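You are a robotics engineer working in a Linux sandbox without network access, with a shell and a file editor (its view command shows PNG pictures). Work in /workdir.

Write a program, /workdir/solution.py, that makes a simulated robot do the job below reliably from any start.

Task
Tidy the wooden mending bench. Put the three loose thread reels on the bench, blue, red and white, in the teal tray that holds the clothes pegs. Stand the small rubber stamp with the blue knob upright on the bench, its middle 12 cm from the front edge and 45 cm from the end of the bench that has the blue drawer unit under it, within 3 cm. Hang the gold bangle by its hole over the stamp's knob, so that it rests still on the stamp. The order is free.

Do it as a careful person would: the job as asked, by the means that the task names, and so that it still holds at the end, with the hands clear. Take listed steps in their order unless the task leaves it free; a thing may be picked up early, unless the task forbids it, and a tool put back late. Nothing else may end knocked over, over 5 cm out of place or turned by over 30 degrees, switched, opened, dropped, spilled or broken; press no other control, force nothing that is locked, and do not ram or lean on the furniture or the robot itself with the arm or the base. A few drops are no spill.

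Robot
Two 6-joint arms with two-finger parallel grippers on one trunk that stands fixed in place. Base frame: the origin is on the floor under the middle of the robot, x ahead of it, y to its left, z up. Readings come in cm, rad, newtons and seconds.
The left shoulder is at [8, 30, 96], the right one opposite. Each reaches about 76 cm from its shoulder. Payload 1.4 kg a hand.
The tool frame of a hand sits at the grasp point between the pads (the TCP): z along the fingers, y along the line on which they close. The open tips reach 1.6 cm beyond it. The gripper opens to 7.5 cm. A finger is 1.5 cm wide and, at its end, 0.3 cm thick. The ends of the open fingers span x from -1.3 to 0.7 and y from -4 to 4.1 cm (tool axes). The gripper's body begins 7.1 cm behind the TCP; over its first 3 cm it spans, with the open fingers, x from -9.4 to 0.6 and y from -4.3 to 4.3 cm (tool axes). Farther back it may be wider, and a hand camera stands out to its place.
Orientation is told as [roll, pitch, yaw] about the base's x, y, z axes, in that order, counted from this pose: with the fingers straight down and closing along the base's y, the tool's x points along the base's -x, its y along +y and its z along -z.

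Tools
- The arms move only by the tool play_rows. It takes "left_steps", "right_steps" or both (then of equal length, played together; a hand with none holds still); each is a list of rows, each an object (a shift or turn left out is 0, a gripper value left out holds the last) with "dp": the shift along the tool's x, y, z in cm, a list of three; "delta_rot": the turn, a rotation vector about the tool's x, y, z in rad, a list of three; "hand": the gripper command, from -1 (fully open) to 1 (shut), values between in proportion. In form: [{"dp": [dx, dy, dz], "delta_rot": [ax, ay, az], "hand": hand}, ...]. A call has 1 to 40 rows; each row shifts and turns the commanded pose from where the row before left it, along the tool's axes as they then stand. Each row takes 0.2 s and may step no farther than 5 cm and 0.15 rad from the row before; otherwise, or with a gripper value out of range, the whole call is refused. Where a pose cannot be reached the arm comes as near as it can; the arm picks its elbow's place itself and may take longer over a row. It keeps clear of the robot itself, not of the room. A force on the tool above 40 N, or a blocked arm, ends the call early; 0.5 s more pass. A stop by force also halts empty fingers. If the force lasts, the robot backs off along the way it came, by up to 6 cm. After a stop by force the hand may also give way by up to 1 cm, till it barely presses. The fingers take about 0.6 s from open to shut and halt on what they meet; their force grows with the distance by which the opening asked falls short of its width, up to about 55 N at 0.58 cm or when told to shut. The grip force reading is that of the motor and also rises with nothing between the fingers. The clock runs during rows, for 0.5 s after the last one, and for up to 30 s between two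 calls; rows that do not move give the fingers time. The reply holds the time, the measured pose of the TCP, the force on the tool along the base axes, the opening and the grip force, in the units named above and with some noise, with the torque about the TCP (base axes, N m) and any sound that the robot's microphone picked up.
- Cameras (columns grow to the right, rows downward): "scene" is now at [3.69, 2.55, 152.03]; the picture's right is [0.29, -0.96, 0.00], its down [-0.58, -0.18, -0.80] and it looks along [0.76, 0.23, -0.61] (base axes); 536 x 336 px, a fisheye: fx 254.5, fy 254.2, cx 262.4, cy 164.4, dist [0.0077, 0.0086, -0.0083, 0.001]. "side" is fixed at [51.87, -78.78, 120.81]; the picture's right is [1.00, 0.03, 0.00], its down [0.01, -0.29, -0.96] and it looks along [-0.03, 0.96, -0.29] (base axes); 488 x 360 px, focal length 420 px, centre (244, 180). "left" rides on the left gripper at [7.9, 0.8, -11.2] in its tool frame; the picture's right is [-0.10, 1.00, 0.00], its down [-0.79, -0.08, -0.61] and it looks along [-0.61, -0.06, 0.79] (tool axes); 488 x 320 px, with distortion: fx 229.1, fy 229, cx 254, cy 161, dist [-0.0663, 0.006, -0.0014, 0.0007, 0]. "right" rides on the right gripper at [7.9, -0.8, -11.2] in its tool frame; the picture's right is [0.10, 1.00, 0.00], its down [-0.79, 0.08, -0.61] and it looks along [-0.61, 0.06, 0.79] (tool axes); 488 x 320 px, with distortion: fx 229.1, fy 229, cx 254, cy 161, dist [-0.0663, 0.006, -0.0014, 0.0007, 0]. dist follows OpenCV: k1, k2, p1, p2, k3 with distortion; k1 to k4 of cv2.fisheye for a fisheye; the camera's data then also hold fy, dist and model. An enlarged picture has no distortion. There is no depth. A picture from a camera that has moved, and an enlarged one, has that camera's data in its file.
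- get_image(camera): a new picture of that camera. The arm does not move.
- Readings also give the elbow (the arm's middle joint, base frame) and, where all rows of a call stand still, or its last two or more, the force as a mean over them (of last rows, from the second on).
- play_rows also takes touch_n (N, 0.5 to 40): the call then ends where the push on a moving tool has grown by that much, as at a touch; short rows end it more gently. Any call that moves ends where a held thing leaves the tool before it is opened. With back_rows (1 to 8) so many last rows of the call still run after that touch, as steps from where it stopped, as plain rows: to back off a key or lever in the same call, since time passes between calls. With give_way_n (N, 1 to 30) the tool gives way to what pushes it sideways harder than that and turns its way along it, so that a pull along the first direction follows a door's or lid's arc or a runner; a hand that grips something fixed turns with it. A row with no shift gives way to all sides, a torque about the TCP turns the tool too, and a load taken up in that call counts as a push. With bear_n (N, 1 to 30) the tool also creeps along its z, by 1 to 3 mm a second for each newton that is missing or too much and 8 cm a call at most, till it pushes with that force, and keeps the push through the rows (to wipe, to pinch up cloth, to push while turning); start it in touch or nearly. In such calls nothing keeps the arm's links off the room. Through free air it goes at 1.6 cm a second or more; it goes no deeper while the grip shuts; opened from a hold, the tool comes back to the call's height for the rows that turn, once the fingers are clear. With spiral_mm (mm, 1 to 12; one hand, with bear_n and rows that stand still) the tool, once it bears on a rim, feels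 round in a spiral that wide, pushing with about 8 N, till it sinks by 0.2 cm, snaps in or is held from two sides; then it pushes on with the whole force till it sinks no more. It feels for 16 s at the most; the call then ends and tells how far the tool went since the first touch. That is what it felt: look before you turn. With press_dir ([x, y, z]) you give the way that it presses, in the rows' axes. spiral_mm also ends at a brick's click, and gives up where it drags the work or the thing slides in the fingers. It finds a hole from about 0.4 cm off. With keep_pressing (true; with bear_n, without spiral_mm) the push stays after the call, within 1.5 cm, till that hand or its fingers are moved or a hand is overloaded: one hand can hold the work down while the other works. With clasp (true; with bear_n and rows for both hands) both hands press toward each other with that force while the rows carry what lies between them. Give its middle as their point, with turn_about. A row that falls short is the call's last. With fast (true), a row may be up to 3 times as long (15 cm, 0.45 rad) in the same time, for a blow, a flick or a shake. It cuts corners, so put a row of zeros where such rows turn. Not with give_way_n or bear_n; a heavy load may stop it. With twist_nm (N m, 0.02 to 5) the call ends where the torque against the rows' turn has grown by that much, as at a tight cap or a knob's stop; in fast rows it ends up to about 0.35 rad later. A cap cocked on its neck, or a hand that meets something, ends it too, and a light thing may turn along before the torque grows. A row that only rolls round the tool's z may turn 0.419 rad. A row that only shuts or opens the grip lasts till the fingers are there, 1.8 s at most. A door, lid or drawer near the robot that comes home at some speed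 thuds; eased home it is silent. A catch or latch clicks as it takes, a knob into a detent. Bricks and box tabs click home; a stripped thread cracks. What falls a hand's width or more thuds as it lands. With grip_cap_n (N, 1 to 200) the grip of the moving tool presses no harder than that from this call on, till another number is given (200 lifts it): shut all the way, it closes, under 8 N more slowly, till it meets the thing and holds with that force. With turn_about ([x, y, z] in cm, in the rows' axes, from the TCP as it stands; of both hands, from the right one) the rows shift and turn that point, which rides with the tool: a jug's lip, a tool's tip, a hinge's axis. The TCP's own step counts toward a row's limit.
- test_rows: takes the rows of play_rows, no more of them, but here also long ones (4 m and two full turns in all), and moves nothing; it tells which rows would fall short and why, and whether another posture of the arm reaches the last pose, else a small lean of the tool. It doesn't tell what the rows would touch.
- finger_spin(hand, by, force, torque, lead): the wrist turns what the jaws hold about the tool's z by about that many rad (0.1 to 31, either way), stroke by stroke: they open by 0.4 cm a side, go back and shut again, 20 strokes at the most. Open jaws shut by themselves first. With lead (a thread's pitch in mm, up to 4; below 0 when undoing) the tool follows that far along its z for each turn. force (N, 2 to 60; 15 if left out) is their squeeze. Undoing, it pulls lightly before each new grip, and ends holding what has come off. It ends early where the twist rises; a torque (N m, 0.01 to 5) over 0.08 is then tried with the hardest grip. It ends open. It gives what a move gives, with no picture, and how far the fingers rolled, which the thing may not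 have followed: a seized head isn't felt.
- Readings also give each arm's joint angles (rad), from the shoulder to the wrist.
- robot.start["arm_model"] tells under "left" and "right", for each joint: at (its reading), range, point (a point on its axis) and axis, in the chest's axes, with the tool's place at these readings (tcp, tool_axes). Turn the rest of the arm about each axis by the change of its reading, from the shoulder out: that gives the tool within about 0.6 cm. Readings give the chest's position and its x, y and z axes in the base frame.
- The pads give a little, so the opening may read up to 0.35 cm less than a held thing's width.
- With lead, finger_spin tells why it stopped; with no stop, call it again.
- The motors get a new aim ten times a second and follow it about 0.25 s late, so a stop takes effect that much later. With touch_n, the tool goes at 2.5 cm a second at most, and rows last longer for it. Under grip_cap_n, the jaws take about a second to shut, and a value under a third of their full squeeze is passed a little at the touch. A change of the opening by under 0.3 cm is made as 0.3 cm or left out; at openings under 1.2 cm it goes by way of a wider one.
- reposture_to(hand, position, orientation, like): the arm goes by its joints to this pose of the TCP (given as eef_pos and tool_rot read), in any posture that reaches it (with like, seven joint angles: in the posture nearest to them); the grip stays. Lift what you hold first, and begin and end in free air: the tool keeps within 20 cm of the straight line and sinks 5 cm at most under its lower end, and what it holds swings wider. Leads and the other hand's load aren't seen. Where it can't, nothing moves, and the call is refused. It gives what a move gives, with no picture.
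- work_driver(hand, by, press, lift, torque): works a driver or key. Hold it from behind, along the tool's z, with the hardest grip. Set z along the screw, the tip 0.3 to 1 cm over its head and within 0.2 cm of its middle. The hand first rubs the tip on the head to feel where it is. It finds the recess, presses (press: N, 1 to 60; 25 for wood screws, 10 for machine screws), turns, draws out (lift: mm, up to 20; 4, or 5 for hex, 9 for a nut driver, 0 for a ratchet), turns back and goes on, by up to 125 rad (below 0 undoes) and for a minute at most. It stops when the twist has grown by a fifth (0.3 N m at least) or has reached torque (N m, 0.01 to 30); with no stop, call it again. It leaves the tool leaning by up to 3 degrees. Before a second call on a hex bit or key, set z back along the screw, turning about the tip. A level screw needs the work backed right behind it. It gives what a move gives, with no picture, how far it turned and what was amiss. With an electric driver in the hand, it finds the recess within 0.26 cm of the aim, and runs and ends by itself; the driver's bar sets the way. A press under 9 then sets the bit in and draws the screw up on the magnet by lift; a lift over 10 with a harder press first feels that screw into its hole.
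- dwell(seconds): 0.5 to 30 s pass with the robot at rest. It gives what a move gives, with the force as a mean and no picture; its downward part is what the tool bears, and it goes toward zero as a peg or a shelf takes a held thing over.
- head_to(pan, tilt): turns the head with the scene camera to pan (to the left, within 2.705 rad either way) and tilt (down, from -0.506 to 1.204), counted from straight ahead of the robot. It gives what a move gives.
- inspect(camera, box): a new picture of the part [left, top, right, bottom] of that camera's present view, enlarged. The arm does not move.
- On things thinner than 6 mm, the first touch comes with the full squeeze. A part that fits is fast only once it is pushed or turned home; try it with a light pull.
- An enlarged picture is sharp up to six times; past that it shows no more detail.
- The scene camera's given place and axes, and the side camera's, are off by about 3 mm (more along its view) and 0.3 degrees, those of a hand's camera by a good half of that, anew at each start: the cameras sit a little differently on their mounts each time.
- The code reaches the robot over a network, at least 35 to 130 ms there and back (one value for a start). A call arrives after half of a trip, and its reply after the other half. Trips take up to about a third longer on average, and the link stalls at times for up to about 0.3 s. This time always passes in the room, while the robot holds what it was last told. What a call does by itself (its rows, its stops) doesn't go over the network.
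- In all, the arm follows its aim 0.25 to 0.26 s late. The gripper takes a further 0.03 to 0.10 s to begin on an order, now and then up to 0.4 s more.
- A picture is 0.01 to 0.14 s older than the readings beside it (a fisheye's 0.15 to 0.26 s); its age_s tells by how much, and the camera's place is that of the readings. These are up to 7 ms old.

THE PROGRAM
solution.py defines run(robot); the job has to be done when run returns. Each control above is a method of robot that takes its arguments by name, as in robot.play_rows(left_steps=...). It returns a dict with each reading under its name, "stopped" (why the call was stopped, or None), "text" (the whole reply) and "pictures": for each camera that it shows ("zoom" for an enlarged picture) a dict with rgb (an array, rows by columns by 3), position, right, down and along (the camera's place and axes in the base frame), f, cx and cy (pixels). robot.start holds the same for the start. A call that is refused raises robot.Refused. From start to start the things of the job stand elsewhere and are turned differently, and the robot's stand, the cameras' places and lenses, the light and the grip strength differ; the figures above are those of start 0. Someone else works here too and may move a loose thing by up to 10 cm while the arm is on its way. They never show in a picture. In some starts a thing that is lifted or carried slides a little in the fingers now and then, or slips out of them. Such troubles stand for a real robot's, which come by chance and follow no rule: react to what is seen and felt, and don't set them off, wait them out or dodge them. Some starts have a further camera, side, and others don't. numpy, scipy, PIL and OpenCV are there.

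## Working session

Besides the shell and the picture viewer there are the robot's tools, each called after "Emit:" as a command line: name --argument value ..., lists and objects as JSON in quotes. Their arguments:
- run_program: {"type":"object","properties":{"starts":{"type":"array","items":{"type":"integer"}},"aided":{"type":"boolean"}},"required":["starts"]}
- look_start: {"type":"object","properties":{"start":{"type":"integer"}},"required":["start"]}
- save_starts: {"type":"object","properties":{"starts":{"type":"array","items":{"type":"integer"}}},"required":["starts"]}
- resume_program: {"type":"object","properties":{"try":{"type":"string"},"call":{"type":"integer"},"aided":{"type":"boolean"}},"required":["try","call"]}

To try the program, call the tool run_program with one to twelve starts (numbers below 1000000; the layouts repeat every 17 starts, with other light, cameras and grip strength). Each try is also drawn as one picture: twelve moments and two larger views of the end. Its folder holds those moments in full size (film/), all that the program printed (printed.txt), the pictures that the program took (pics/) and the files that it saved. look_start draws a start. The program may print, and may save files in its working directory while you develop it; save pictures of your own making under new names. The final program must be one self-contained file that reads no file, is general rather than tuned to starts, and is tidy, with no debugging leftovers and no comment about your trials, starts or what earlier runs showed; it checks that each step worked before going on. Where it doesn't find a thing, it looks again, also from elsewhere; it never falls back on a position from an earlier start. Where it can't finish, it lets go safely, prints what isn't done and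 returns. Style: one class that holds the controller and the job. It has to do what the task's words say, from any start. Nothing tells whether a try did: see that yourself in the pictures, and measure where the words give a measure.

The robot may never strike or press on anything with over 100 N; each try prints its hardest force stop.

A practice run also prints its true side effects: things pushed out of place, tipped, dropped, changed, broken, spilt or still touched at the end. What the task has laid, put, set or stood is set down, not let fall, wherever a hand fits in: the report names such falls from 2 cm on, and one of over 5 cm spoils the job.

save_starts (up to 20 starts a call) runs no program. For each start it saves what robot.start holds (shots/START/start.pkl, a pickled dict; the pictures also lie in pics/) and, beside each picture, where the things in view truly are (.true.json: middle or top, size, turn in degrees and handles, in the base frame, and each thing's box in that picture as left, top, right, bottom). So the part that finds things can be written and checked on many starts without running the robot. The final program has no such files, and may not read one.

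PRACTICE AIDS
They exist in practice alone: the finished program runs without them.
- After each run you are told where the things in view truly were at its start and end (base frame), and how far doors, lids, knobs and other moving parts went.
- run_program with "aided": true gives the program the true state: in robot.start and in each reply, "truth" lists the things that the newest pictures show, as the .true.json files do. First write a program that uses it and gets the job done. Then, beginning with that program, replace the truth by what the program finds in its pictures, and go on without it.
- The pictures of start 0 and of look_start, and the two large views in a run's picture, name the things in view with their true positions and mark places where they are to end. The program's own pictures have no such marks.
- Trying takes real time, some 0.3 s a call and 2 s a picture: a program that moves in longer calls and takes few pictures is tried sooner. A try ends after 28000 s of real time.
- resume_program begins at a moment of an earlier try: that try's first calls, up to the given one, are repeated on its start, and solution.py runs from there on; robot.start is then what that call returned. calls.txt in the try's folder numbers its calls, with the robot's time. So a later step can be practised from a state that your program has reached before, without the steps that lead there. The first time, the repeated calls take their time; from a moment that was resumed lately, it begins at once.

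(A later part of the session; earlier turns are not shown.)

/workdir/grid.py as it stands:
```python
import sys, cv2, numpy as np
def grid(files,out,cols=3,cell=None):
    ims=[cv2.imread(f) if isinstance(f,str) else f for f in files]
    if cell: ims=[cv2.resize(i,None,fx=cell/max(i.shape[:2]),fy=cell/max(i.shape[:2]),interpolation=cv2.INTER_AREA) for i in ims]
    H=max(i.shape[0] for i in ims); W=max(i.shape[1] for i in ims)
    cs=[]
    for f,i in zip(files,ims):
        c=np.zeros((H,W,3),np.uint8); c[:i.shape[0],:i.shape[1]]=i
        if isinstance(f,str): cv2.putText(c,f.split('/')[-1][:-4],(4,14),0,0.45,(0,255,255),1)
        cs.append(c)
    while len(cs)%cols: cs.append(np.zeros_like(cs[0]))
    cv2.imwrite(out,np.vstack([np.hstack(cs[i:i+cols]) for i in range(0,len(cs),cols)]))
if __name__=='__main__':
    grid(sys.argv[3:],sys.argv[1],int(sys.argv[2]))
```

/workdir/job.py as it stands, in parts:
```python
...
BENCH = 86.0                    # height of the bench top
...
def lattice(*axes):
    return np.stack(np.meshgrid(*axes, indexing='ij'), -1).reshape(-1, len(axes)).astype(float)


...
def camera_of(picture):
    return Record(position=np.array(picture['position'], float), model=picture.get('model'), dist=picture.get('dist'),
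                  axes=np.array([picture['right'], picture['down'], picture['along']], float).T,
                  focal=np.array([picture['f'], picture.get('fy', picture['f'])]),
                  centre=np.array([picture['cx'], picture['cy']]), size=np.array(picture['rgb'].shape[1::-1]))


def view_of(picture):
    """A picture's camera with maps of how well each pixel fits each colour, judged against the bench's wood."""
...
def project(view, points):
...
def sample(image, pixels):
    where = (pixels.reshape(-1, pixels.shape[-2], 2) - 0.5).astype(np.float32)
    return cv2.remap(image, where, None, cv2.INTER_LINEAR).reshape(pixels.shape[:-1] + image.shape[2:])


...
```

```bash
cd /workdir && sed -n 830,1220p job.py
```

```text
        """
        place, axes = self.pose(hand)
        lever = seen - (place - 18 * axes[:, 2])                # the error is mostly a turn at the wrist
        slope = np.vstack([np.cross(np.eye(3), lever).T / 0.7, np.cross(np.eye(3), seen_axis).T / 0.025,
                           np.eye(3) / (0.025 if hand in self.sighted else 0.07)])
        miss = np.r_[(known - seen) / 0.7, (known_axis - seen_axis) / 0.025, 0, 0, 0]
        spin = turn(np.linalg.lstsq(slope, miss, rcond=None)[0])
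        read_place, read_axes = self.read_pose(hand)
        shift = read_axes.T @ (known + spin @ (place - seen) - read_place)
        if np.linalg.norm(shift) > MOST_ERROR:
            return False
        self.error[hand] = shift, read_axes.T @ spin @ axes
        self.sighted.add(hand)
        return True

    def load_in_room(self, hand):
        (place, axes), load = self.pose(hand), self.held[hand]
        return Record(name=load.name, place=place + axes @ load.place, axes=axes @ load.axes, score=0)

    def check_load(self, hand, resting=False, view=None):
        """See whether the held thing has shifted: over the bench as the fingers shut, or in them since."""
        load, (place, axes) = self.load_in_room(hand), self.pose(hand)
        view = self.unhidden(view or self.hand_view(hand, surroundings(load, 2.0)), load)
        stays = [(load.place, load.axes)]
        if resting:
            seen = best_fit(view, load.name, stays, lattice(span(0.8, 0.2), span(0.8, 0.2), [0]),
                            [0.1, 0.1, 0.02, 0.005, 0.005, 0.05])
        else:
            doubt, self.held[hand].doubt = self.held[hand].doubt, 0.015
            seen = best_fit(view, load.name, stays, lattice([0], [0], np.arange(-1.5, 0.5, 0.1)),
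                            [doubt, doubt, max(doubt, 0.1), 0.004, 0.004, 0.004])
            spins = [turn(angle * axes[:, 1]) for angle in span(0.6, 0.15)]
            give = [0.03, 0.005]
            if load.name == 'bangle':               # it can also roll about the part that is held
                spins += [turn(angle * np.cross(axes[:, 1], load.axes[:, 2])) for angle in span(0.6, 0.15)]
                give = [0.1, 0.05]
            poses = [(place + spin @ (load.place - place), spin @ load.axes) for spin in spins]
            swung = best_fit(view, load.name, poses, lattice(span(1.2, 0.2), [0], span(1.2, 0.2)) @ axes.T,
                             [0.1, give[0], 0.1, give[1], 0.05, give[1]], frame=axes)
            if swung.score > max(1.2 * seen.score + 0.03, FOUND):
                seen = swung
        if seen.score >= FOUND - 0.1:
            self.held[hand].place, self.held[hand].axes = axes.T @ (seen.place - place), axes.T @ seen.axes

    # ------------------------------------------------------------------ planning

    def grips(self, hand, thing):
        """Ways to take a thing, as records of cost, tool pose, opening and the width to expect."""
        bearing, axis = self.bearing(hand, thing.place), thing.axes[:, 2]
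        swings = span(1.0, 0.2)
        if not upright(thing):
            swings = wrap(heading(axis) + np.arange(4) * np.pi / 2 - bearing)
        for swing, pitch in lattice(swings[abs(swings) < 1.3], np.arange(0.35, 0.9, 0.1)):
            cost, axes = abs(swing) + 2 * abs(pitch - 0.5), tool_axes(bearing + swing, pitch)
            if thing.name == 'bangle':
                tilt = turn(turn_between(UP, np.sign(axis[2]) * axis))
                for side in (1, -1):
                    axes = tool_axes(bearing + swing, pitch, -0.25 * side)
                    place = side * RING_RADIUS * unit(flat(axes[:, 1])) - axes @ [-0.1, 0, 1.1]
                    place = tips_at(place, axes, 1.0, -RING_TUBE - 0.05)
                    yield Record(cost=cost + 0.3 * (side != SIDE[hand]), place=thing.place + tilt @ place,
                                 axes=tilt @ axes, opening=2.6, width=0.9)
            elif upright(thing):
                rise, width = (2.1, 3.05) if thing.name == 'stamp' else (1.0, 2.55)
                yield Record(cost=cost, place=thing.place + rise * UP + axes @ [0.25, 0, 0], axes=axes,
                             opening=width + 2.2, width=width)
            elif thing.name in REELS or abs(axes[:, 1] @ axis) < 0.7:
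                along, width = (2.3, 3.05) if thing.name == 'stamp' else (0, 2.5)
                width = 4.0 if abs(axes[:, 1] @ axis) > 0.7 else width
                place = tips_at(thing.place + along * axis - axes @ [-0.2, 0, 0.8], axes, width, BENCH + 0.3)
                yield Record(cost=cost, place=place, axes=axes, opening=width + 2.2, width=width)

    @staticmethod
    def approach(thing, place, axes):
        """The poses from which a hand looks before it goes to this one: from well back, and from just above."""
        back = -unit(flat(axes[:, 2]))
        top = thing.place[2] + half_height(thing.name, thing.axes)
        far = flat(place + 11 * back) + UP * max(TRAVEL_HEIGHT, top + 4)
        near = flat(place + 1.5 * back) + UP * (top + 3.0)
        return (far, axes), (near, axes)

    def drops(self, hand, load, axes, spots):
        """The best tool pose in which to set a load down at one of the spots, or None."""
        points, load_points = hand_points(load.opening), thing_points(load.name) @ load.axes.T + load.place
        options = []
        for spot in spots:
            but = ['stamp'] if spot.on == 'stamp' else [load.name]
            rested = settling(axes @ load.axes, spot.stand) @ axes
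            height = half_height(load.name, rested @ load.axes)
            for swing in span(2.1, 0.15) if spot.stand else span(1.0, 0.2):
                turned = turn((self.bearing(hand, spot.place) + swing - heading(-rested[:, 0])) * UP) @ rested
                place = spot.place + height * UP - turned @ load.place
                poses = [(place + rise * UP, turned) for rise in (0, 1.5, 3, spot.rise)]
                gap = min(self.clearance(poses, points, but).min(), self.clearance(poses[1:], load_points, but).min())
                cost = spot.cost + 4 * max(1.3 - gap, 0) + spot.turn_cost(turned, turned @ load.axes)
                cost += np.linalg.norm(turn_of(axes.T @ turned)) - abs(swing) if spot.stand else abs(swing)
                if gap > 0.2:
                    options.append(Record(cost=cost, place=place, axes=turned, spot=spot))
        options = sorted(options, key=lambda option: option.cost)[:40]
        if options:
            poses = [(o.place + rise * UP, o.axes) for o in options for rise in (0, o.spot.rise + 1)]
            fine = self.reachable(hand, poses)
            return next((o for o, ok in zip(options, fine.reshape(-1, 2).all(1)) if ok), None)
        return None

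    def plan(self, thing, spots):
        """The cheapest hand and grip that can take a thing to one of the spots, or None."""
        options = []
        for hand in SIDE:
            grips = list(self.grips(hand, thing))
            if not grips:
                continue
            fine = self.reachable(hand, [pose for grip in grips for pose in (
                (grip.place, grip.axes), (grip.place + 4.5 * UP, grip.axes),
                *self.approach(thing, grip.place, grip.axes))])
            for grip in (grip for grip, ok in zip(grips, fine.reshape(-1, 4).all(1)) if ok):
                far, near = self.approach(thing, grip.place, grip.axes)
                gap = self.clearance(between(near, (grip.place, grip.axes), 1.0) + [near], hand_points(grip.opening),
                                     [thing.name]).min()
                grip.hand, grip.cost = hand, grip.cost + 4 * max(1.3 - gap, 0) + self.reach(hand, thing.place) / 30
                for place, weight in ((far[0], 2), (near[0], 3), (grip.place, 1)):
                    gaps = [gaps for _, gaps in self.sightline_gaps(place + grip.axes @ [7.9, 0, -11.2], thing)]
                    grip.cost += weight * ramp(np.min(gaps, 0, initial=1), 0.8, 0).mean()
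                for other in self.failed_grips:
                    if other.hand == hand and apart(other.place, grip.place) < 2:
                        grip.cost += 3 * ramp(np.linalg.norm(turn_of(other.axes.T @ grip.axes)), 0.7, 0)
                if gap > 0.2:
                    options.append(grip)
        best, failed = None, set()
        for grip in sorted(options, key=lambda grip: grip.cost):
            kind = grip.hand, *np.round(grip.axes[2], 2)
            if best and grip.cost > best.total - 0.3:
                break
            if kind not in failed:
                drop = self.drops(grip.hand, self.as_load(thing, grip, grip.place, grip.axes), grip.axes, spots)
                if drop is None:
                    failed.add(kind)
                elif best is None or grip.cost + drop.cost < best.total:
                    best, grip.total = grip, grip.cost + drop.cost
        return best

    @staticmethod
    def as_load(thing, grip, place, axes):
        ring = thing.name == 'bangle'               # its shadow on the bench blurs its outline till it is lifted
        return Record(name=thing.name, place=axes.T @ (thing.place - place), axes=axes.T @ thing.axes, width=grip.width,
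                      opening=grip.width + (1.0 if ring else 1.6), doubt=0.5 if ring else 0.015)

    @staticmethod
    def spot(place, rise, cost=0.0, on='bench', stand=False, turn_cost=lambda tool, thing: 0):
        """A place of support, how high above it a load arrives, and what makes one way of setting it down better."""
        return Record(place=place, rise=rise, cost=cost, on=on, stand=stand, turn_cost=turn_cost)

    def tray_spots(self, name):
        """Steady places on the pegs, apart from the reels there and out of the way to those still on the bench."""
        tray = self.things['tray']
        places = flat(self.pegs.spots @ tray.axes.T + tray.place) + PEG_TOP * UP
        costs = -14 * self.pegs.margins - 0.1 * (places - tray.place) @ self.inward
        for other in (self.things[other] for other in REELS if other != name and other in self.things):
            way = turn(self.bearing('right', other.place) * UP)[:, 0]
            if self.in_tray(other.name):
                lane = other.place + np.clip((places - other.place) @ way, 0, 10)[:, None] * way
                costs += 4 * np.maximum(4.2 - apart(places, other.place), 0) ** 2
                costs += 2 * ramp(apart(places, lane), 3.5, 2)
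            else:
                lane = other.place + np.clip((places - other.place) @ way, -18, 0)[:, None] * way
                costs += 0.5 * np.maximum(6 - apart(places, lane), 0)
        spots, costs = [], costs - costs.min()
        for _ in range(3):
            k = costs.argmin()
            spots.append(self.spot(places[k], 4.6, costs[k], on='tray'))
            costs = np.where(apart(places, places[k]) < 2.5, np.inf, costs)
        return spots

    def stamp_spots(self, _):
        """The block should lie across the way a hand comes in, so that the bangle is held over one of its ends."""
        bangle = self.things['bangle'].place if 'bangle' in self.things else self.goal
        hand = min(SIDE, key=lambda hand: self.reach(hand, bangle))
        across = self.bearing(hand, self.goal) + np.pi / 2
        return [self.spot(self.goal, 2.2, turn_cost=lambda tool, thing: 1.5 * max(
            abs(wrap(heading(thing[:, 0]) - across, np.pi)) - 0.3, 0))]

    def knob_spots(self, _):
        stamp = self.things['stamp']
        return [self.spot(flat(stamp.place) + BLOCK_TOP * UP, 6.6, on='stamp', turn_cost=lambda tool, thing: 2 * max(
            abs(wrap(heading(tool[:, 1]) - heading(stamp.axes[:, 0]), np.pi)) - 0.25, 0))]

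    def bare_spots(self, name):
        """Bare wood that both arms reach, away from the other things and from the stamp's place."""

        def knob_away(_, axes):                     # a stamp that lies can be stood up if its knob is to the front
            return 6 * max(axes[:, 2] @ self.inward + 0.8, 0) * (name == 'stamp' and axes[2, 2] < 0.75)

        places = self.bench_points(np.arange(6, 20, 2), np.arange(-18, 19, 2))
        around = places[:, None] + lattice(span(4, 1), span(4, 1), [0])
        pixels = project(self.overview, around)
        bare = (sample(self.overview.maps['wood'], pixels) * sample(self.overview.free, pixels)).mean(1) > 0.95
        for other, thing in self.things.items():
            bare &= (distance_to(thing, places + UP) > 5.5) | (other == name)
        bare &= (apart(places, self.goal) > 9.5) | (name != 'bangle')
        places = sorted(places[bare], key=lambda place: np.hypot(place[0] - 35, place[1]))[:6]
        return [self.spot(place, 2.2, 0.2 * k, turn_cost=knob_away) for k, place in enumerate(places)]

    def standing_spots(self, name):
        return [self.spot(spot.place, spot.rise, spot.cost, stand=True) for spot in self.bare_spots(name)]

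    # ------------------------------------------------------------------ handling

    def pick(self, thing, grip):
        hand = grip.hand
        self.park('left' if hand == 'right' else 'right')
        far, near = self.approach(thing, grip.place, grip.axes)
        self.travel(hand, *far)
        self.set_opening(hand, grip.opening)
        self.survey()
        if apart(self.things[thing.name].place, thing.place) > 0.6:
            raise Setback(f'the {thing.name} has been moved')
        self.failed_grips.append(grip)
        if not self.sight(hand, thing, 3.0 if hand in self.sighted else 4.0):
            raise Setback(f'the {thing.name} is not where it was')
        self.travel(hand, *near)
        if not self.sight(hand, thing, 1.6):
            raise Setback(f'the {thing.name} is not where it was')
        self.move(hand, *near, tolerance=0.7, corrections=1)
        if not self.move(hand, grip.place + 1.0 * UP, grip.axes, tolerance=0.4):
            raise Setback(f'the hand is blocked on its way to the {thing.name}')
        self.sight(hand, thing, 1.0)
        self.move(hand, grip.place, grip.axes, tolerance=0.25, step=0.5, corrections=1)
        self.set_opening(hand, 0)
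        if abs(self.opening(hand) - grip.width) > 0.45:
            self.set_opening(hand, grip.opening)
            raise Setback(f'the fingers have missed the {thing.name}')
        self.failed_grips.pop()
        place, axes = self.pose(hand)
        self.held[hand] = self.as_load(thing, grip, place, axes)
        del self.things[thing.name]
        self.check_load(hand, resting=True)
        self.move(hand, place + 2.0 * UP, grip.axes, tolerance=0.7, corrections=1)

    def drop_pose(self, hand, spots):
        drop = self.drops(hand, self.held[hand], self.pose(hand)[1], spots)
        if drop is None:
            raise Setback(f'no way to set the {self.held[hand].name} down')
        return drop

    def line_up(self, hand, spot):
        """Look at the load and at what it goes onto; returns the pose in which to set it down."""
        if spot.on == 'stamp':
            stamp, bangle = self.things['stamp'], self.load_in_room(hand)
            view = self.hand_view(hand, np.vstack([surroundings(bangle, 1.5), surroundings(stamp, 1.5)]))
            self.check_load(hand, view=view)
            threaded = bangle.place[2] < stamp.place[2] + 2
            if not self.sight(hand, stamp, 1.6, view) and not threaded:
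                raise Setback('the stamp is not where it was')
        else:
            self.check_load(hand)
            if spot.on == 'tray':
                self.sight_pegs(hand)
        return self.drop_pose(hand, [spot])

    def put(self, hand, find_spots):
        name = self.held[hand].name
        drop = self.drop_pose(hand, find_spots(name))
        for _ in range(3):
            self.travel(hand, drop.place + drop.spot.rise * UP, drop.axes)
            self.survey()
            spots, before = find_spots(name), drop.spot
            for spot in spots:
                spot.cost += 0.5 * (apart(spot.place, before.place) > 1)
            drop = self.drop_pose(hand, spots)
            if apart(drop.spot.place, before.place) <= 1:
                break
        else:
            raise Setback('things keep moving')
        for rise, tolerance in ((drop.spot.rise, 0.5), (1.5, 0.4)):
            drop = self.line_up(hand, drop.spot)
            self.move(hand, drop.place + rise * UP, drop.axes, tolerance)
        drop = self.line_up(hand, drop.spot)
        self.move(hand, drop.place + 0.7 * UP, drop.axes, tolerance=0.25, step=0.7, corrections=1)
        self.move(hand, drop.place - 0.1 * UP, drop.axes, tolerance=0.25, step=0.4, corrections=1)
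        if self.pose(hand)[0][2] > drop.place[2] + 1.0:
            raise Setback(f'the {name} does not get down')
        self.release(hand, drop.spot.place[2])

    def release(self, hand, support):
        """Leave the load on a support of this height: open the fingers a little and draw them off upward."""
        thing, load = self.load_in_room(hand), self.held.pop(hand)
        thing.axes = settling(thing.axes) @ thing.axes
        thing.place[2] = support + half_height(thing.name, thing.axes)
        self.things[thing.name] = thing
        self.set_opening(hand, load.opening)
        place, axes = self.pose(hand)
        aside = 1.2 * unit(flat(place - thing.place)) * (thing.name == 'bangle')
        self.move(hand, place + 1.8 * UP, axes, tolerance=0.7, step=0.6, corrections=1)
        self.move(hand, place + 5 * UP + aside, axes, tolerance=1.0, corrections=0)

    def transfer(self, name, find_spots):
        thing = self.things[name]
        grip = self.plan(thing, find_spots(name))
        if grip is None:
            find_spots = self.bare_spots            # hand it on by way of the bench
            grip = self.plan(thing, find_spots(name))
        if grip is None:
            raise Setback(f'no way to take the {name}')
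        self.pick(thing, grip)
        self.put(grip.hand, find_spots)

    def let_go(self, hand):
        """Lower a load straight down to what is under it, and open the hand."""
        load, (place, axes) = self.load_in_room(hand), self.pose(hand)
        under = {name for name, thing in self.things.items() if nested(thing, load)}
        support = PEG_TOP if 'tray' in under else BLOCK_TOP if 'stamp' in under else BENCH
        spare = load.place[2] - half_height(load.name, load.axes) - support
        with suppress(Setback):
            self.move(hand, place - spare * UP, axes, step=0.5, corrections=0)
        if hand in self.held:
            self.release(hand, support)

    def recover(self):
        """Set down whatever is still in a hand, on bare wood if that can be done."""
        for hand in list(self.held):
            try:
                self.put(hand, self.bare_spots)
            except (Setback, self.robot.Refused) as setback:
                print(f'Setback: {setback}.')
                if hand in self.held:
                    self.let_go(hand)

    # ------------------------------------------------------------------ the job

    def in_tray(self, name):
        return {'tray', name} <= self.things.keys() and nested(self.things['tray'], self.things[name])

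    def stamp_stands(self):
        stamp = self.things.get('stamp')
        return stamp is not None and stamp.axes[2, 2] > 0.9 and apart(stamp.place, self.goal) < 1.8

    def bangle_hangs(self):
        bangle, stamp = self.things.get('bangle'), self.things.get('stamp')
        return bool(bangle and stamp and upright(stamp) and nested(bangle, stamp) and bangle.place[2] > BLOCK_TOP)

    def next_step(self):
        """The most pressing step that can still be tried, as (thing, its spots), or None."""
        known = self.things.keys()
        reels = [name for name in REELS if name in known and self.pegs and not self.in_tray(name)]
        steps = [(name, self.tray_spots) for name in sorted(reels, key=lambda name: self.things[name].place[0])]
        if 'stamp' in known and not self.stamp_stands():
            bangle, stamp = self.things.get('bangle'), self.things['stamp']
            if bangle and (apart(bangle.place, self.goal) < 8 or nested(bangle, stamp)):
                steps.append(('bangle', self.bare_spots))
            else:
                steps.append(('stamp', self.stamp_spots if upright(stamp) else self.standing_spots))
        elif {'stamp', 'bangle'} <= known and not self.bangle_hangs():
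            steps.append(('bangle', self.knob_spots))
        return next((step for step in steps if self.tries[step[0]] < TRIES), None)

    def report(self, seen):
        done = {name: (self.in_tray(name), 'in the tray') for name in REELS}
        done['stamp'] = self.stamp_stands(), 'standing in its place'
        done['bangle'] = self.bangle_hangs(), 'resting on the stamp'
        for name, (is_done, state) in done.items():
            if not is_done:
                print(f'Not done: the {name} is not {state}.' if name in self.things else
                      f'Not done: the {name} was not found.')
            else:
                print(f'The {name} is {state}.' if name in seen else
                      f'The {name} was left {state}, but the last look did not show it.')

    def run(self):
        """Look, do the most pressing step, and look again to see whether it has worked."""
        seen = ()
        for _ in range(ROUNDS):
            try:
                self.recover()
                seen = self.survey_fully()
                step = self.next_step()
                if step is None:
                    break
                self.tries[step[0]] += 1
                self.transfer(*step)
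            except (Setback, self.robot.Refused) as setback:
                print(f'Setback: {setback}.')
            seen = ()
        for hand in list(self.held):
            with suppress(Setback, self.robot.Refused):
                self.let_go(hand)
                self.park(hand)
        self.report(seen)


def run(robot):
    BenchJob(robot).run()
```

View /workdir/runs/013_start37/pics/006_scene.png

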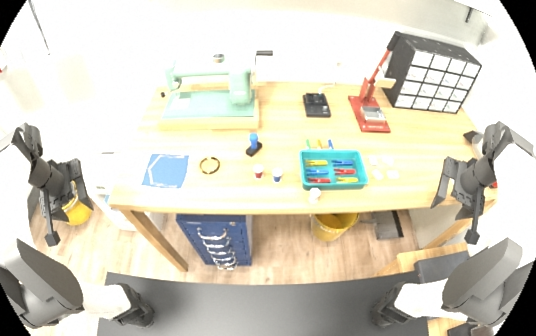

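```bash
cd /workdir && cat lab.py replay.py hook.py mk.sh; ls; ls shots runs
```

```text
import pickle,copy,glob,numpy as np,cv2,job
from job import *
from grid import grid
np.set_printoptions(precision=2,suppress=True,linewidth=200)
class Fake:
    def __init__(s,start): s.start=start; s.next=None
    def inspect(s,**k): return {'pictures':{'zoom':s.next}}
def records(run):
    st,c=pickle.load(open(f'runs/{run}/calls.pkl','rb')); r=Fake(st); J=BenchJob(r)
    for rec in pickle.load(open(f'data/{run}.pkl','rb')):
        def restore(rec=rec):
            for k,v in copy.deepcopy(rec['state']).items(): setattr(J,k,v)
            r.next=c[rec['n']-1][2]['pictures'].get('zoom')
        rec['restore']=restore; rec['calls']=c; restore(); yield J,rec
RUNS=[f.split('/')[1][:-4] for f in sorted(glob.glob('data/*.pkl'))]
def draw(J,v,t,txt,size=260,grow=1.3):
    u=project(v,outline(v,t.name,t.place,t.axes)[0]); k=size/max(np.ptp(u,axis=0)*grow); o=(u.min(0)+u.max(0))/2-size/2/k
    raw=(J.robot.next['rgb'][:,:,::-1]*(.75+.25*v.free[...,None])).astype(np.uint8)
    im=cv2.warpAffine(raw,np.array([[k,0,-k*(o[0]-.5)-.5],[0,k,-k*(o[1]-.5)-.5]]),(size,size),flags=cv2.INTER_CUBIC)
    for q in (u-o)*k: cv2.circle(im,tuple(np.floor(q).astype(int)),1,(0,255,0),-1)
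    cv2.putText(im,txt,(2,12),0,.42,(0,255,255),1); return im
# replays a try's recorded calls through the code that made them and dumps the state at each look
import pickle,sys,copy,importlib,numpy as np
job=importlib.import_module(sys.argv[1])
class Done(BaseException): pass
class Fake:
    class Refused(Exception): pass
    def __init__(s,start,calls): s.start=start; s.calls=calls; s.n=0
    def __getattr__(s,name):
        def f(**k):
            if s.n>=len(s.calls) or s.calls[s.n][0]!=name: raise Done(f'diverged at {s.n} {name}')
            s.n+=1; return s.calls[s.n-1][2]
        return f
for run in sys.argv[2:]:
    st,c=pickle.load(open(run+'/calls.pkl','rb')); r=Fake(st,c); J=job.BenchJob(r); out=[]
    def snap():
        return copy.deepcopy({k:getattr(J,k) for k in ('aim','error','sighted','held','things','goal','inward')}|{'reading':{k:v for k,v in J.reading.items() if k!='pictures'}})
    def spy(name):
        f=getattr(J,name)
        def g(*a,**k):
            s=snap(); shared=any(hasattr(x,'maps') for x in (*a,*k.values())); n=r.n+(not shared)
            res=f(*a,**k)
            out.append(dict(kind=name,n=n,state=s,args=[x for x in a if not hasattr(x,'maps')],kw={q:x for q,x in k.items() if not hasattr(x,'maps')},shared=shared,result=res,after=snap())); return res
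        setattr(J,name,g)
    for n in ('sight','check_load','survey'): spy(n)
    try: J.run()
    except Done as e: print(run,e)
    pickle.dump(out,open('data/'+run.split('/')[-1]+'.pkl','wb')); print(run,len(out),r.n,len(c),flush=True)
# development only: logs calls, pictures and fits
import numpy as np, pickle, time, traceback, cv2, sys
def install(G):
    J=G['BenchJob']; log=open('log.txt','w'); fits=[]; state={'n':0,'fits':[],'view':None}
    np.set_printoptions(precision=2,suppress=True,linewidth=220)
    def say(*a): print(*a,file=log,flush=True)
    def wrap(name,after):
        if not hasattr(J,name): return
        f=getattr(J,name)
        def g(self,*a,**k):
            try: r=f(self,*a,**k)
            except G['Setback'] as e: say('  !!#%d'%state['n'],name,e); raise
            after(self,r,*a,**k); return r
        setattr(J,name,g)
    def played(s,r,hand,aims,step,**k):
        p,R=s.read_pose(hand); R_=s.reading
        extra=[x for x in R_['text'].split('\n') if not x.startswith(('left_','right_','left joints','right joints','che','head','clock','stops so far'))]
        say('    play#%d'%state['n'],hand[0],'true',s.pose(hand)[0],'lag',s.aim[hand][0]-p,'F',R_[hand+'_force'],'w',R_[hand+'_grip_width'],extra or '')
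    wrap('play',played)
    wrap('move',lambda s,r,hand,place,*a,**k:say('     miss',s.pose(hand)[0]-place,'' if r else 'NOT THERE'))
    wrap('set_opening',lambda s,r,hand,w,*a,**k:say('   open#%d'%state['n'],hand[0],round(w,2),'->',s.opening(hand),s.reading[hand+'_grasp_force'],s.pose(hand)[0],s.reading['stopped'] or ''))
    deg=lambda R:np.degrees(G['turn_of'](R))
    def draw(v,t,txt,size=220,grow=1.45):
        u=G['project'](v,G['outline'](v,t.name,t.place,t.axes)[0]); k=size/max(np.ptp(u,axis=0)*grow); o=(u.min(0)+u.max(0))/2-size/2/k
        raw=(v.raw[:,:,::-1]*(.7+.3*v.free[...,None])).astype(np.uint8)
        im=cv2.warpAffine(raw,np.array([[k,0,-k*(o[0]-.5)-.5],[0,k,-k*(o[1]-.5)-.5]]),(size,size),flags=cv2.INTER_CUBIC)
        for q in (u-o)*k: cv2.circle(im,tuple(np.floor(q).astype(int)),1,(0,255,0),-1)
        cv2.putText(im,f'{v.n} {txt}',(2,12),0,.42,(0,255,255),1); fits.append((v.n,im))
    def spy_fit(name):
        f=G[name]
        def g(view,*a,**k):
            t=f(view,*a,**k)
            if sys._getframe(1).f_code.co_name in('sight','check_load','hung_bangle'): state['fits'].append(t); state['view']=view
            return t
        G[name]=g
    spy_fit('best_fit'); spy_fit('refine')
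    def take():
        f=state['fits']; state['fits']=[]; return f,' '.join('%.2f'%t.score for t in f)
    def sighted(s,r,hand,thing,*a,**k):
        f,txt=take(); t=f[-1]; draw(state['view'],t,'see '+txt)
        say('   see#%d'%state['n'],t.name,txt,'' if r else 'FAILED','off',t.place-thing.place,'error',hand[0],s.error[hand][0],deg(s.error[hand][1]))
    wrap('sight',sighted)
    def loaded(s,r,hand,*a,**k):
        f,txt=take(); t=s.load_in_room(hand); draw(state['view'],t,'load '+txt); say('   load#%d'%state['n'],txt,s.held[hand].place,'up',t.axes[:,2])
    wrap('check_load',loaded)
    def hung(s,t):
        f,txt=take(); draw(state['view'],t,'hung '+txt); say('   hung#%d'%state['n'],txt,t.place,t.axes[:,2])
    wrap('hung_bangle',hung)
    mp=G['match_pegs']
    def match_pegs(v,points,colours):
        shift,alike=mp(v,points,colours); im=(v.raw[:,:,::-1]*(.6+.4*v.free[...,None])).astype(np.uint8).copy()
        for q,c in zip(G['project'](v,points+shift),colours):
            if c.max()>.5: cv2.circle(im,tuple(np.clip(q,-999,999).astype(int)),3,(255,255,255),-1)
        im=cv2.resize(im,None,fx=220/max(im.shape),fy=220/max(im.shape),interpolation=cv2.INTER_AREA); cv2.putText(im,f'{v.n} pegs {alike:.2f}',(2,12),0,.42,(0,255,255),1); fits.append((v.n,im))
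        say('   pegs#%d %.2f'%(v.n,alike),shift); return shift,alike
    G['match_pegs']=match_pegs
    wrap('survey',lambda s,r,*a,**k:say('  survey#%d'%state['n'],' '.join(f"{n[:4]}{t.place}{t.score:.2f}{'' if G['upright'](t) else 'L'}" if n in r else f'{n[:4]}?' for n,t in s.things.items())))
    wrap('measure_bench',lambda s,r:say('goal',s.goal,s.inward))
    wrap('plan',lambda s,g,t,sp:say('PLAN#%d'%state['n'],t.name,t.place,g and (g.hand,round(float(g.total),1),'z',g.axes[:,2],g.place)))
    wrap('drop_pose',lambda s,d,*a:say('   drop',d.spot.place,d.place,d.axes[:,2],round(float(d.cost),1)))
    import os,random
    if os.path.exists('/workdir/drop.txt'):
        todo=open('/workdir/drop.txt').read().split(); put=J.put
        def dropping(s,hand,spots):
            name=s.held[hand].name.split()[0]
            if name in todo:
                todo.remove(name); rnd=random.Random(int(s.goal[0]*1e4)+len(todo)); p,R=s.pose(hand); a=rnd.uniform(0,6.28)
                tilt=0 if name=='bangle' else .65
                axis=s.load_in_room(hand).axes[:,0]*rnd.choice((1,-1)) if name=='stamp' else np.array([np.cos(a),np.sin(a),0])
                s.play(hand,[s.as_read(hand,p+[0,0,4],R),s.as_read(hand,p+[-3,0,3],G['turn'](tilt*axis)@R)],2.0)
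                s.robot.play_rows(**{hand+'_steps':[{'hand':-.8}]}); s.robot.dwell(seconds=1)
                held=s.held.pop(hand); p,R=s.pose(hand); s.play(hand,[s.as_read(hand,p+[0,0,5],R)],2.0); s.held[hand]=held
                s.robot.play_rows(**{hand+'_steps':[{'hand':1}]},grip_cap_n=20); say('DROPPED',name)
            return put(s,hand,spots)
        J.put=dropping
    for n in('travel','pick','put'): wrap(n,lambda *a,**k:None)
    vo=G['view_of']
    def view_of(p):
        v=vo(p); v.raw=p['rgb']; v.n=state['n']; return v
    G['view_of']=view_of
    class Spy:
        def __init__(s,r): s._r=r; s.calls=[]
        def __getattr__(s,n):
            f=getattr(s._r,n)
            if not callable(f) or n=='Refused': return f
            def g(**k):
                r=f(**k); state['n']+=1; s.calls.append((n,k,r)); return r
            return g
    def run(robot):
        spy=Spy(robot); t0=time.time()
        try: J(spy).run()
        except Exception: say(traceback.format_exc()); print(traceback.format_exc()[-600:])
        say('real %.0fs calls %d'%(time.time()-t0,state['n'])); pickle.dump(fits,open('fits.pkl','wb')); pickle.dump((robot.start,spy.calls),open('calls.pkl','wb'))
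    G['run']=run
cp job.py solution.py; printf "\nimport sys; sys.path.insert(0,'/workdir'); import hook; hook.install(globals())\n" >> solution.py
__pycache__
aided1.py
c1.py
c2.py
c3.py
data
dev.py
e1.py
e2.py
e3.py
e4.py
e5.py
ed.py
ends.py
fits.py
grid.py
held.py
hook.py
job.py
job_v1.py
job_v2.py
job_v3.py
job_v4.py
lab.py
m1.py
m2.py
miss.py
mk.sh
mont.py
o0.txt
o1.txt
pics
replay.py
runs
shape.py
shots
showlog.py
solution.py
start0
summ.py
t1.py
t2.py
t3.py
t4.py
t5.py
t6.py
t7.py
t8.py
t9.py
u1.py
u2.py
u3.py
u4.py
u5.py
u6.py
v
vis.py
runs:
003_start3
004_start0
005_start0
006_start0
007_start0
008_start1
008_start2
008_start4
008_start5
008_start6
008_start9
009_start0
009_start6
010_start10
010_start6
010_start7
010_start8
011_start12
011_start13
011_start14
011_start15
011_start18
011_start19
011_start20
011_start21
012_start22
012_start23
012_start24
012_start25
012_start26
012_start27
012_start29
012_start30
012_start31
012_start32
012_start34
012_start35
013_start36
013_start37
013_start38
013_start39

shots:
0
1
10
1006
12
13
14
15
17
2
20007
202
3
300008
303
4
404
5
505
6
7
8
9
999999
```

```bash
cd /workdir && cat > w1.py <<'EOF'
import pickle,sys,glob,numpy as np,cv2,job
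from job import *
from grid import grid
np.set_printoptions(precision=2,suppress=True,linewidth=200)
ims=[]
for run in sys.argv[1:]:
    st,c=pickle.load(open(f'runs/{run}/calls.pkl','rb'))
    p=next(r['pictures']['scene'] for n,k,r in c if n=='get_image')
    v=view_of(p)
    xs, ys = np.arange(20, 80, 0.5), np.arange(-130, 130, 0.5)
    px = project(v, lattice(xs, ys, [BENCH]).reshape(len(xs), len(ys), 3))
    rgb=sample(v.rgb,px).astype(np.uint8)[::-1,::-1,::-1]
    wood=(sample(v.maps['wood'],px)>.5)&(sample(v.light,px)>-.45)
    m=np.dstack([sample(v.maps['blue'],px)*255,wood*255,np.clip(sample(v.light,px)*200+200,0,255)]).astype(np.uint8)[::-1,::-1]
    ims.append(np.hstack([rgb,m]))
cv2.imwrite('v/a.png',np.vstack(ims))
EOF
python3 w1.py 013_start37 013_start36 013_start38 013_start39 012_start22 012_start23 012_start24 012_start25; cat runs/013_start37/pics/006_scene.json
```

```text
{"position": [2.94, 0.0, 149.99], "right": [0.0005, -1.0, 0.0], "down": [-0.7847, -0.0004, -0.6199], "along": [0.6199, 0.0003, -0.7847], "f": 254.5, "cx": 262.4, "cy": 164.4, "fy": 254.2, "dist": [0.0077, 0.0086, -0.0083, 0.001], "model": "fisheye", "age_s": 0.206}
```

View /workdir/v/a.png

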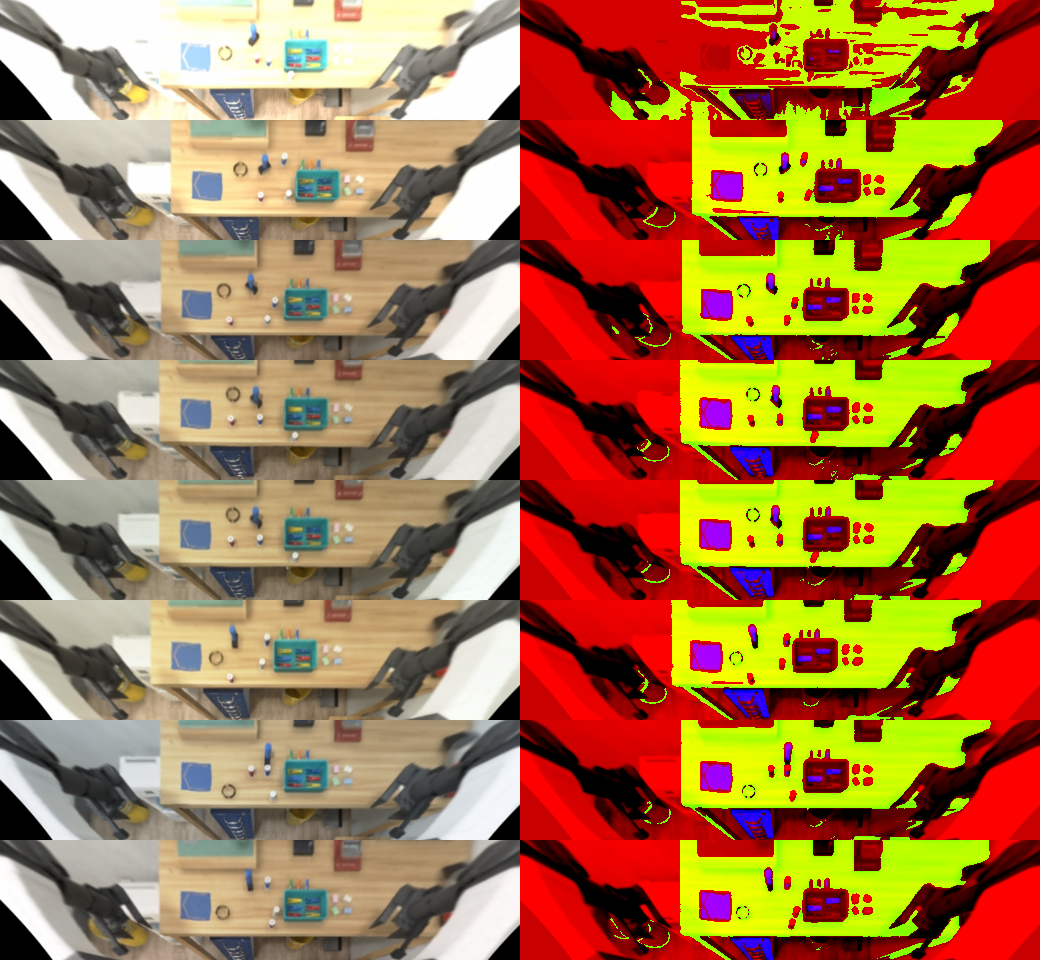

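```bash
cd /workdir && cat > w2.py <<'EOF'
import pickle,sys,glob,numpy as np,cv2,job,os
from job import *
np.set_printoptions(precision=2,suppress=True,linewidth=200)
def rows():
    for f in sorted(glob.glob('runs/*/calls.pkl')):
        st,c=pickle.load(open(f,'rb')); yield f.split('/')[1],(st if 'pictures' in st else None)
    for f in sorted(glob.glob('shots/*/start.pkl')):
        yield f.split('/')[1],pickle.load(open(f,'rb'))
for name,st in rows():
    if not st: continue
    out=[]
    for cam in ('scene','left','right','side'):
        p=st['pictures'].get(cam)
        if p is None: continue
        v=camera_of(p)
        pts=lattice(np.arange(40,65,1),np.arange(-40,40,1),[BENCH])
        px=project(v,pts); ok=(px>2).all(1)&(px<v.size-2).all(1)
        s=sample(p['rgb'].astype(np.float32),px[ok])
        s=s[(s[:,0]>s[:,2])&(s[:,0]>90)]
        out.append(f'{cam} {np.median(s,0).astype(int)} clip {(s[:,0]>250).mean():.2f}')
    print(name.ljust(14),' | '.join(out))
EOF
python3 w2.py; python3 -c "
import cv2,numpy as np
a=cv2.imread('/workdir/runs/013_start37/pics/006_scene.png')
for p in [(130,190),(150,150),(230,190),(280,130),(400,190),(440,150)]: print(p,a[p[1],p[0],::-1])
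ims=[cv2.imread(f'/workdir/runs/013_start37/pics/000_{c}.png') for c in ('scene','left','right','side')]
from grid import grid
ims=[cv2.resize(i,(536,340)) for i in ims]
cv2.imwrite('/workdir/v/a.png',np.vstack([np.hstack(ims[:2]),np.hstack(ims[2:])]))
"
```

```text
009_start0     scene [146 124  94] clip 0.00 | left [229 207 158] clip 0.00 | right [249 247 215] clip 0.49 | side [215 202 166] clip 0.00
009_start6     scene [217 180 134] clip 0.01 | left [217 194 146] clip 0.00 | right [165 142 129] clip 0.00 | side [212 196 156] clip 0.00
010_start10    scene [198 175 135] clip 0.00 | left [224 198 145] clip 0.00 | right [254 254 231] clip 0.64 | side [245 230 182] clip 0.27
010_start6     scene [217 180 134] clip 0.01 | left [217 194 146] clip 0.00 | right [165 142 129] clip 0.00 | side [212 196 156] clip 0.00
010_start7     scene [232 201 149] clip 0.05 | left [200 188 144] clip 0.00 | right [159 137 128] clip 0.02 | side [238 217 164] clip 0.07
010_start8     scene [191 158 115] clip 0.00 | left [234 201 143] clip 0.00 | right [206 183 156] clip 0.39 | side [219 193 150] clip 0.00
011_start12    scene [222 190 140] clip 0.01 | left [224 200 149] clip 0.00 | right [244 229 187] clip 0.25 | side [209 179 137] clip 0.00
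011_start13    scene [209 187 146] clip 0.00 | left [247 226 178] clip 0.39 | right [229 221 191] clip 0.00 | side [242 229 195] clip 0.03
011_start14    scene [184 145 104] clip 0.00 | left [220 185 133] clip 0.00 | right [215 199 153] clip 0.00 | side [192 166 119] clip 0.00
011_start15    scene [169 140 102] clip 0.00 | left [236 217 160] clip 0.00 | right [170 161 144] clip 0.40 | side [247 237 185] clip 0.45
011_start18    scene [166 141 107] clip 0.00 | left [219 198 149] clip 0.00 | right [244 239 207] clip 0.12 | side [224 212 173] clip 0.01
011_start19    scene [217 181 132] clip 0.01 | left [241 211 153] clip 0.08 | right [241 235 200] clip 0.04 | side [226 220 186] clip 0.00
011_start20    scene [187 158 114] clip 0.00 | left [198 190 143] clip 0.00 | right [236 225 181] clip 0.20 | side [223 205 152] clip 0.01
011_start21    scene [163 136  96] clip 0.00 | left [236 222 165] clip 0.00 | right [142 133 126] clip 0.34 | side [245 227 174] clip 0.35
012_start22    scene [191 161 115] clip 0.00 | left [220 183 129] clip 0.00 | right [211 202 153] clip 0.00 | side [225 186 129] clip 0.01
012_start23    scene [213 184 127] clip 0.00 | left [210 186 131] clip 0.00 | right [141 134 115] clip 0.00 | side [232 212 158] clip 0.01
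012_start24    scene [191 167 129] clip 0.00 | left [212 193 147] clip 0.00 | right [204 211 180] clip 0.00 | side [247 220 176] clip 0.46
012_start25    scene [206 174 129] clip 0.00 | left [212 182 133] clip 0.00 | right [223 214 177] clip 0.00 | side [186 163 125] clip 0.00
012_start26    scene [204 168 123] clip 0.00 | left [216 214 172] clip 0.00 | right [155 153 141] clip 0.33 | side [220 203 154] clip 0.00
012_start27    scene [175 150 115] clip 0.00 | left [213 183 132] clip 0.00 | right [186 170 169] clip 0.42 | side [238 216 169] clip 0.07
012_start29    scene [220 199 145] clip 0.01 | left [228 218 168] clip 0.00 | right [205 196 163] clip 0.00 | side [253 231 177] clip 0.58
012_start30    scene [189 165 125] clip 0.00 | left [210 191 144] clip 0.00 | right [252 241 202] clip 0.56 | side [210 194 156] clip 0.00
012_start31    scene [157 135 102] clip 0.00 | left [236 201 150] clip 0.08 | right [220 206 164] clip 0.00 | side [210 187 146] clip 0.00
012_start32    scene [214 175 127] clip 0.00 | left [213 193 151] clip 0.00 | right [234 220 187] clip 0.00 | side [225 216 181] clip 0.00
012_start34    scene [217 189 136] clip 0.00 | left [236 216 154] clip 0.01 | right [179 164 146] clip 0.24 | side [250 233 187] clip 0.52
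012_start35    scene [214 184 128] clip 0.00 | left [229 200 141] clip 0.00 | right [205 181 130] clip 0.00 | side [232 217 173] clip 0.00
013_start36    scene [214 176 126] clip 0.01 | left [231 206 148] clip 0.00 | right [191 162 133] clip 0.15 | side [195 175 131] clip 0.00
013_start37    scene [254 254 202] clip 0.70 | left [236 216 151] clip 0.06 | right [145 133 122] clip 0.00 | side [236 202 142] clip 0.19
013_start38    scene [167 137  99] clip 0.00 | left [216 191 139] clip 0.00 | right [142 141 137] clip 0.34 | side [248 237 193] clip 0.43
013_start39    scene [163 136  98] clip 0.00 | left [191 176 128] clip 0.00 | right [217 205 162] clip 0.00 | side [224 194 138] clip 0.01
0              scene [146 124  94] clip 0.00 | left [229 207 158] clip 0.00 | right [249 247 215] clip 0.49 | side [215 202 166] clip 0.00
1              scene [228 192 139] clip 0.01 | left [200 175 126] clip 0.00 | right [216 183 154] clip 0.42 | side [246 225 176] clip 0.31
10             scene [198 175 135] clip 0.00 | left [224 198 145] clip 0.00 | right [254 254 231] clip 0.64 | side [245 230 182] clip 0.27
1006           scene [233 210 157] clip 0.02 | left [230 211 153] clip 0.00 | right [189 153 133] clip 0.35 | side [253 245 185] clip 0.62
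12             scene [222 190 140] clip 0.01 | left [224 200 149] clip 0.00 | right [244 229 187] clip 0.25 | side [209 179 137] clip 0.00
13             scene [209 187 146] clip 0.00 | left [247 226 178] clip 0.39 | right [229 221 191] clip 0.00 | side [242 229 195] clip 0.03
14             scene [184 145 104] clip 0.00 | left [220 185 133] clip 0.00 | right [215 199 153] clip 0.00 | side [192 166 119] clip 0.00
15             scene [169 140 102] clip 0.00 | left [236 217 160] clip 0.00 | right [168 161 144] clip 0.40 | side [247 237 185] clip 0.45
17             scene [204 182 133] clip 0.00 | left [254 254 198] clip 0.79 | right [216 211 180] clip 0.00 | side [216 185 139] clip 0.00
2              scene [203 186 146] clip 0.00 | left [234 216 166] clip 0.00 | right [214 197 160] clip 0.00 | side [250 224 168] clip 0.52
20007          scene [205 177 135] clip 0.00 | left [240 225 176] clip 0.03 | right [254 254 240] clip 0.76 | side [235 206 154] clip 0.01
202            scene [179 150 106] clip 0.00 | left [247 234 173] clip 0.36 | right [194 167 150] clip 0.43 | side [245 230 186] clip 0.30
3              scene [198 171 133] clip 0.00 | left [226 202 156] clip 0.01 | right [205 190 156] clip 0.00 | side [213 187 133] clip 0.01
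300008         scene [214 185 141] clip 0.00 | left [202 191 155] clip 0.00 | right [254 253 231] clip 0.67 | side [233 211 172] clip 0.01
303            scene [183 147 104] clip 0.00 | left [245 217 153] clip 0.34 | right [215 202 155] clip 0.00 | side [233 204 145] clip 0.01
4              scene [219 184 134] clip 0.00 | left [219 180 129] clip 0.00 | right [134 124 118] clip 0.29 | side [220 201 156] clip 0.00
404            scene [182 162 124] clip 0.00 | left [212 199 159] clip 0.00 | right [226 218 182] clip 0.00 | side [220 210 172] clip 0.00
5              scene [184 165 126] clip 0.00 | left [184 166 123] clip 0.00 | right [226 219 182] clip 0.00 | side [190 182 147] clip 0.00
505            scene [166 147 119] clip 0.00 | left [246 232 193] clip 0.33 | right [249 236 210] clip 0.49 | side [233 209 165] clip 0.07
6              scene [217 180 134] clip 0.01 | left [217 194 146] clip 0.00 | right [165 142 129] clip 0.00 | side [212 196 156] clip 0.00
7              scene [232 201 149] clip 0.05 | left [200 188 144] clip 0.00 | right [159 137 128] clip 0.02 | side [238 217 164] clip 0.07
8              scene [191 158 115] clip 0.00 | left [234 201 143] clip 0.00 | right [205 178 156] clip 0.39 | side [219 193 150] clip 0.00
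9              scene [161 153 122] clip 0.00 | left [232 203 150] clip 0.00 | right [214 215 182] clip 0.00 | side [195 182 144] clip 0.00
999999         scene [222 202 153] clip 0.00 | left [237 216 168] clip 0.00 | right [243 236 212] clip 0.13 | side [227 210 166] clip 0.00
(130, 190) [255 255 238]
(150, 150) [254 255 252]
(230, 190) [254 254 254]
(280, 130) [255 255 220]
(400, 190) [255 255 233]
(440, 150) [254 254 219]
```

View /workdir/v/a.png

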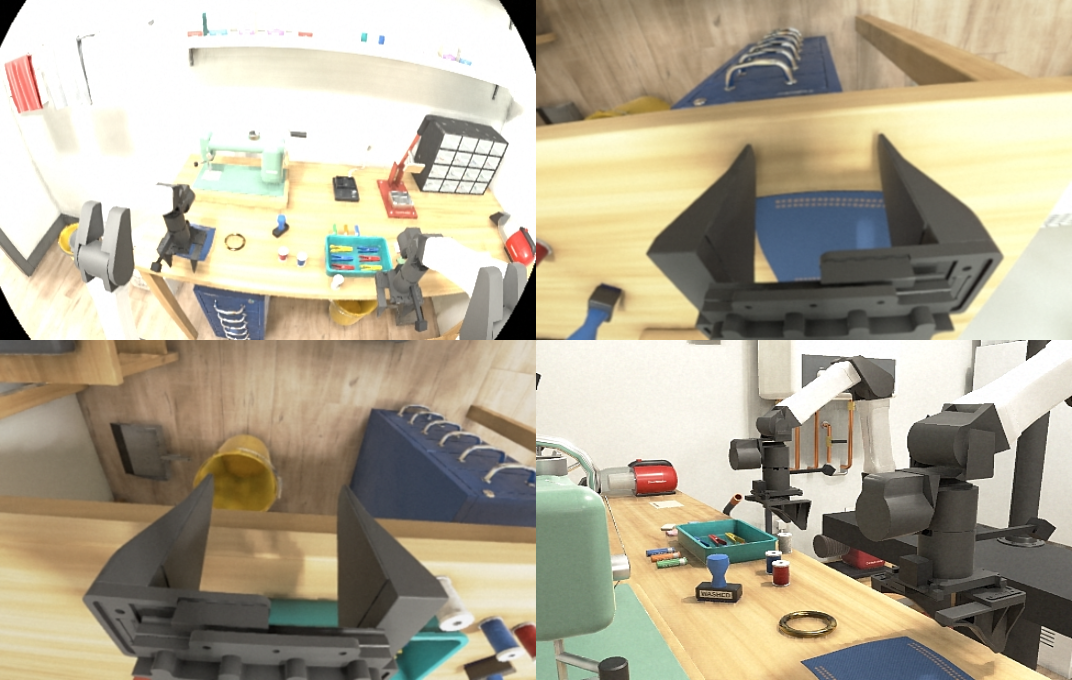

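Emit:
save_starts --starts '[5001,5002,5003,5004,5005,5006,5007,5008,5010,5011,5012,5013,5015,5016,5017,5018,5019,5020,5021,5022]'

```text
shots/5001: start.pkl, pics/000_scene.true.json, pics/000_right.true.json, pics/000_left.true.json, pics/000_side.true.json
shots/5002: start.pkl, pics/000_scene.true.json, pics/000_right.true.json, pics/000_left.true.json, pics/000_side.true.json
shots/5003: start.pkl, pics/000_scene.true.json, pics/000_right.true.json, pics/000_left.true.json, pics/000_side.true.json
shots/5004: start.pkl, pics/000_scene.true.json, pics/000_right.true.json, pics/000_left.true.json, pics/000_side.true.json
shots/5005: start.pkl, pics/000_scene.true.json, pics/000_right.true.json, pics/000_left.true.json, pics/000_side.true.json
shots/5006: start.pkl, pics/000_scene.true.json, pics/000_right.true.json, pics/000_left.true.json, pics/000_side.true.json
shots/5007: start.pkl, pics/000_scene.true.json, pics/000_right.true.json, pics/000_left.true.json, pics/000_side.true.json
shots/5008: start.pkl, pics/000_scene.true.json, pics/000_right.true.json, pics/000_left.true.json, pics/000_side.true.json
shots/5010: start.pkl, pics/000_scene.true.json, pics/000_right.true.json, pics/000_left.true.json, pics/000_side.true.json
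shots/5011: start.pkl, pics/000_scene.true.json, pics/000_right.true.json, pics/000_left.true.json, pics/000_side.true.json
shots/5012: start.pkl, pics/000_scene.true.json, pics/000_right.true.json, pics/000_left.true.json, pics/000_side.true.json
shots/5013: start.pkl, pics/000_scene.true.json, pics/000_right.true.json, pics/000_left.true.json, pics/000_side.true.json
shots/5015: start.pkl, pics/000_scene.true.json, pics/000_right.true.json, pics/000_left.true.json, pics/000_side.true.json
shots/5016: start.pkl, pics/000_scene.true.json, pics/000_right.true.json, pics/000_left.true.json, pics/000_side.true.json
shots/5017: start.pkl, pics/000_scene.true.json, pics/000_right.true.json, pics/000_left.true.json, pics/000_side.true.json
shots/5018: start.pkl, pics/000_scene.true.json, pics/000_right.true.json, pics/000_left.true.json, pics/000_side.true.json
shots/5019: start.pkl, pics/000_scene.true.json, pics/000_right.true.json, pics/000_left.true.json, pics/000_side.true.json
shots/5020: start.pkl, pics/000_scene.true.json, pics/000_right.true.json, pics/000_left.true.json, pics/000_side.true.json
shots/5021: start.pkl, pics/000_scene.true.json, pics/000_right.true.json, pics/000_left.true.json, pics/000_side.true.json
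shots/5022: start.pkl, pics/000_scene.true.json, pics/000_right.true.json, pics/000_left.true.json, pics/000_side.true.json
```

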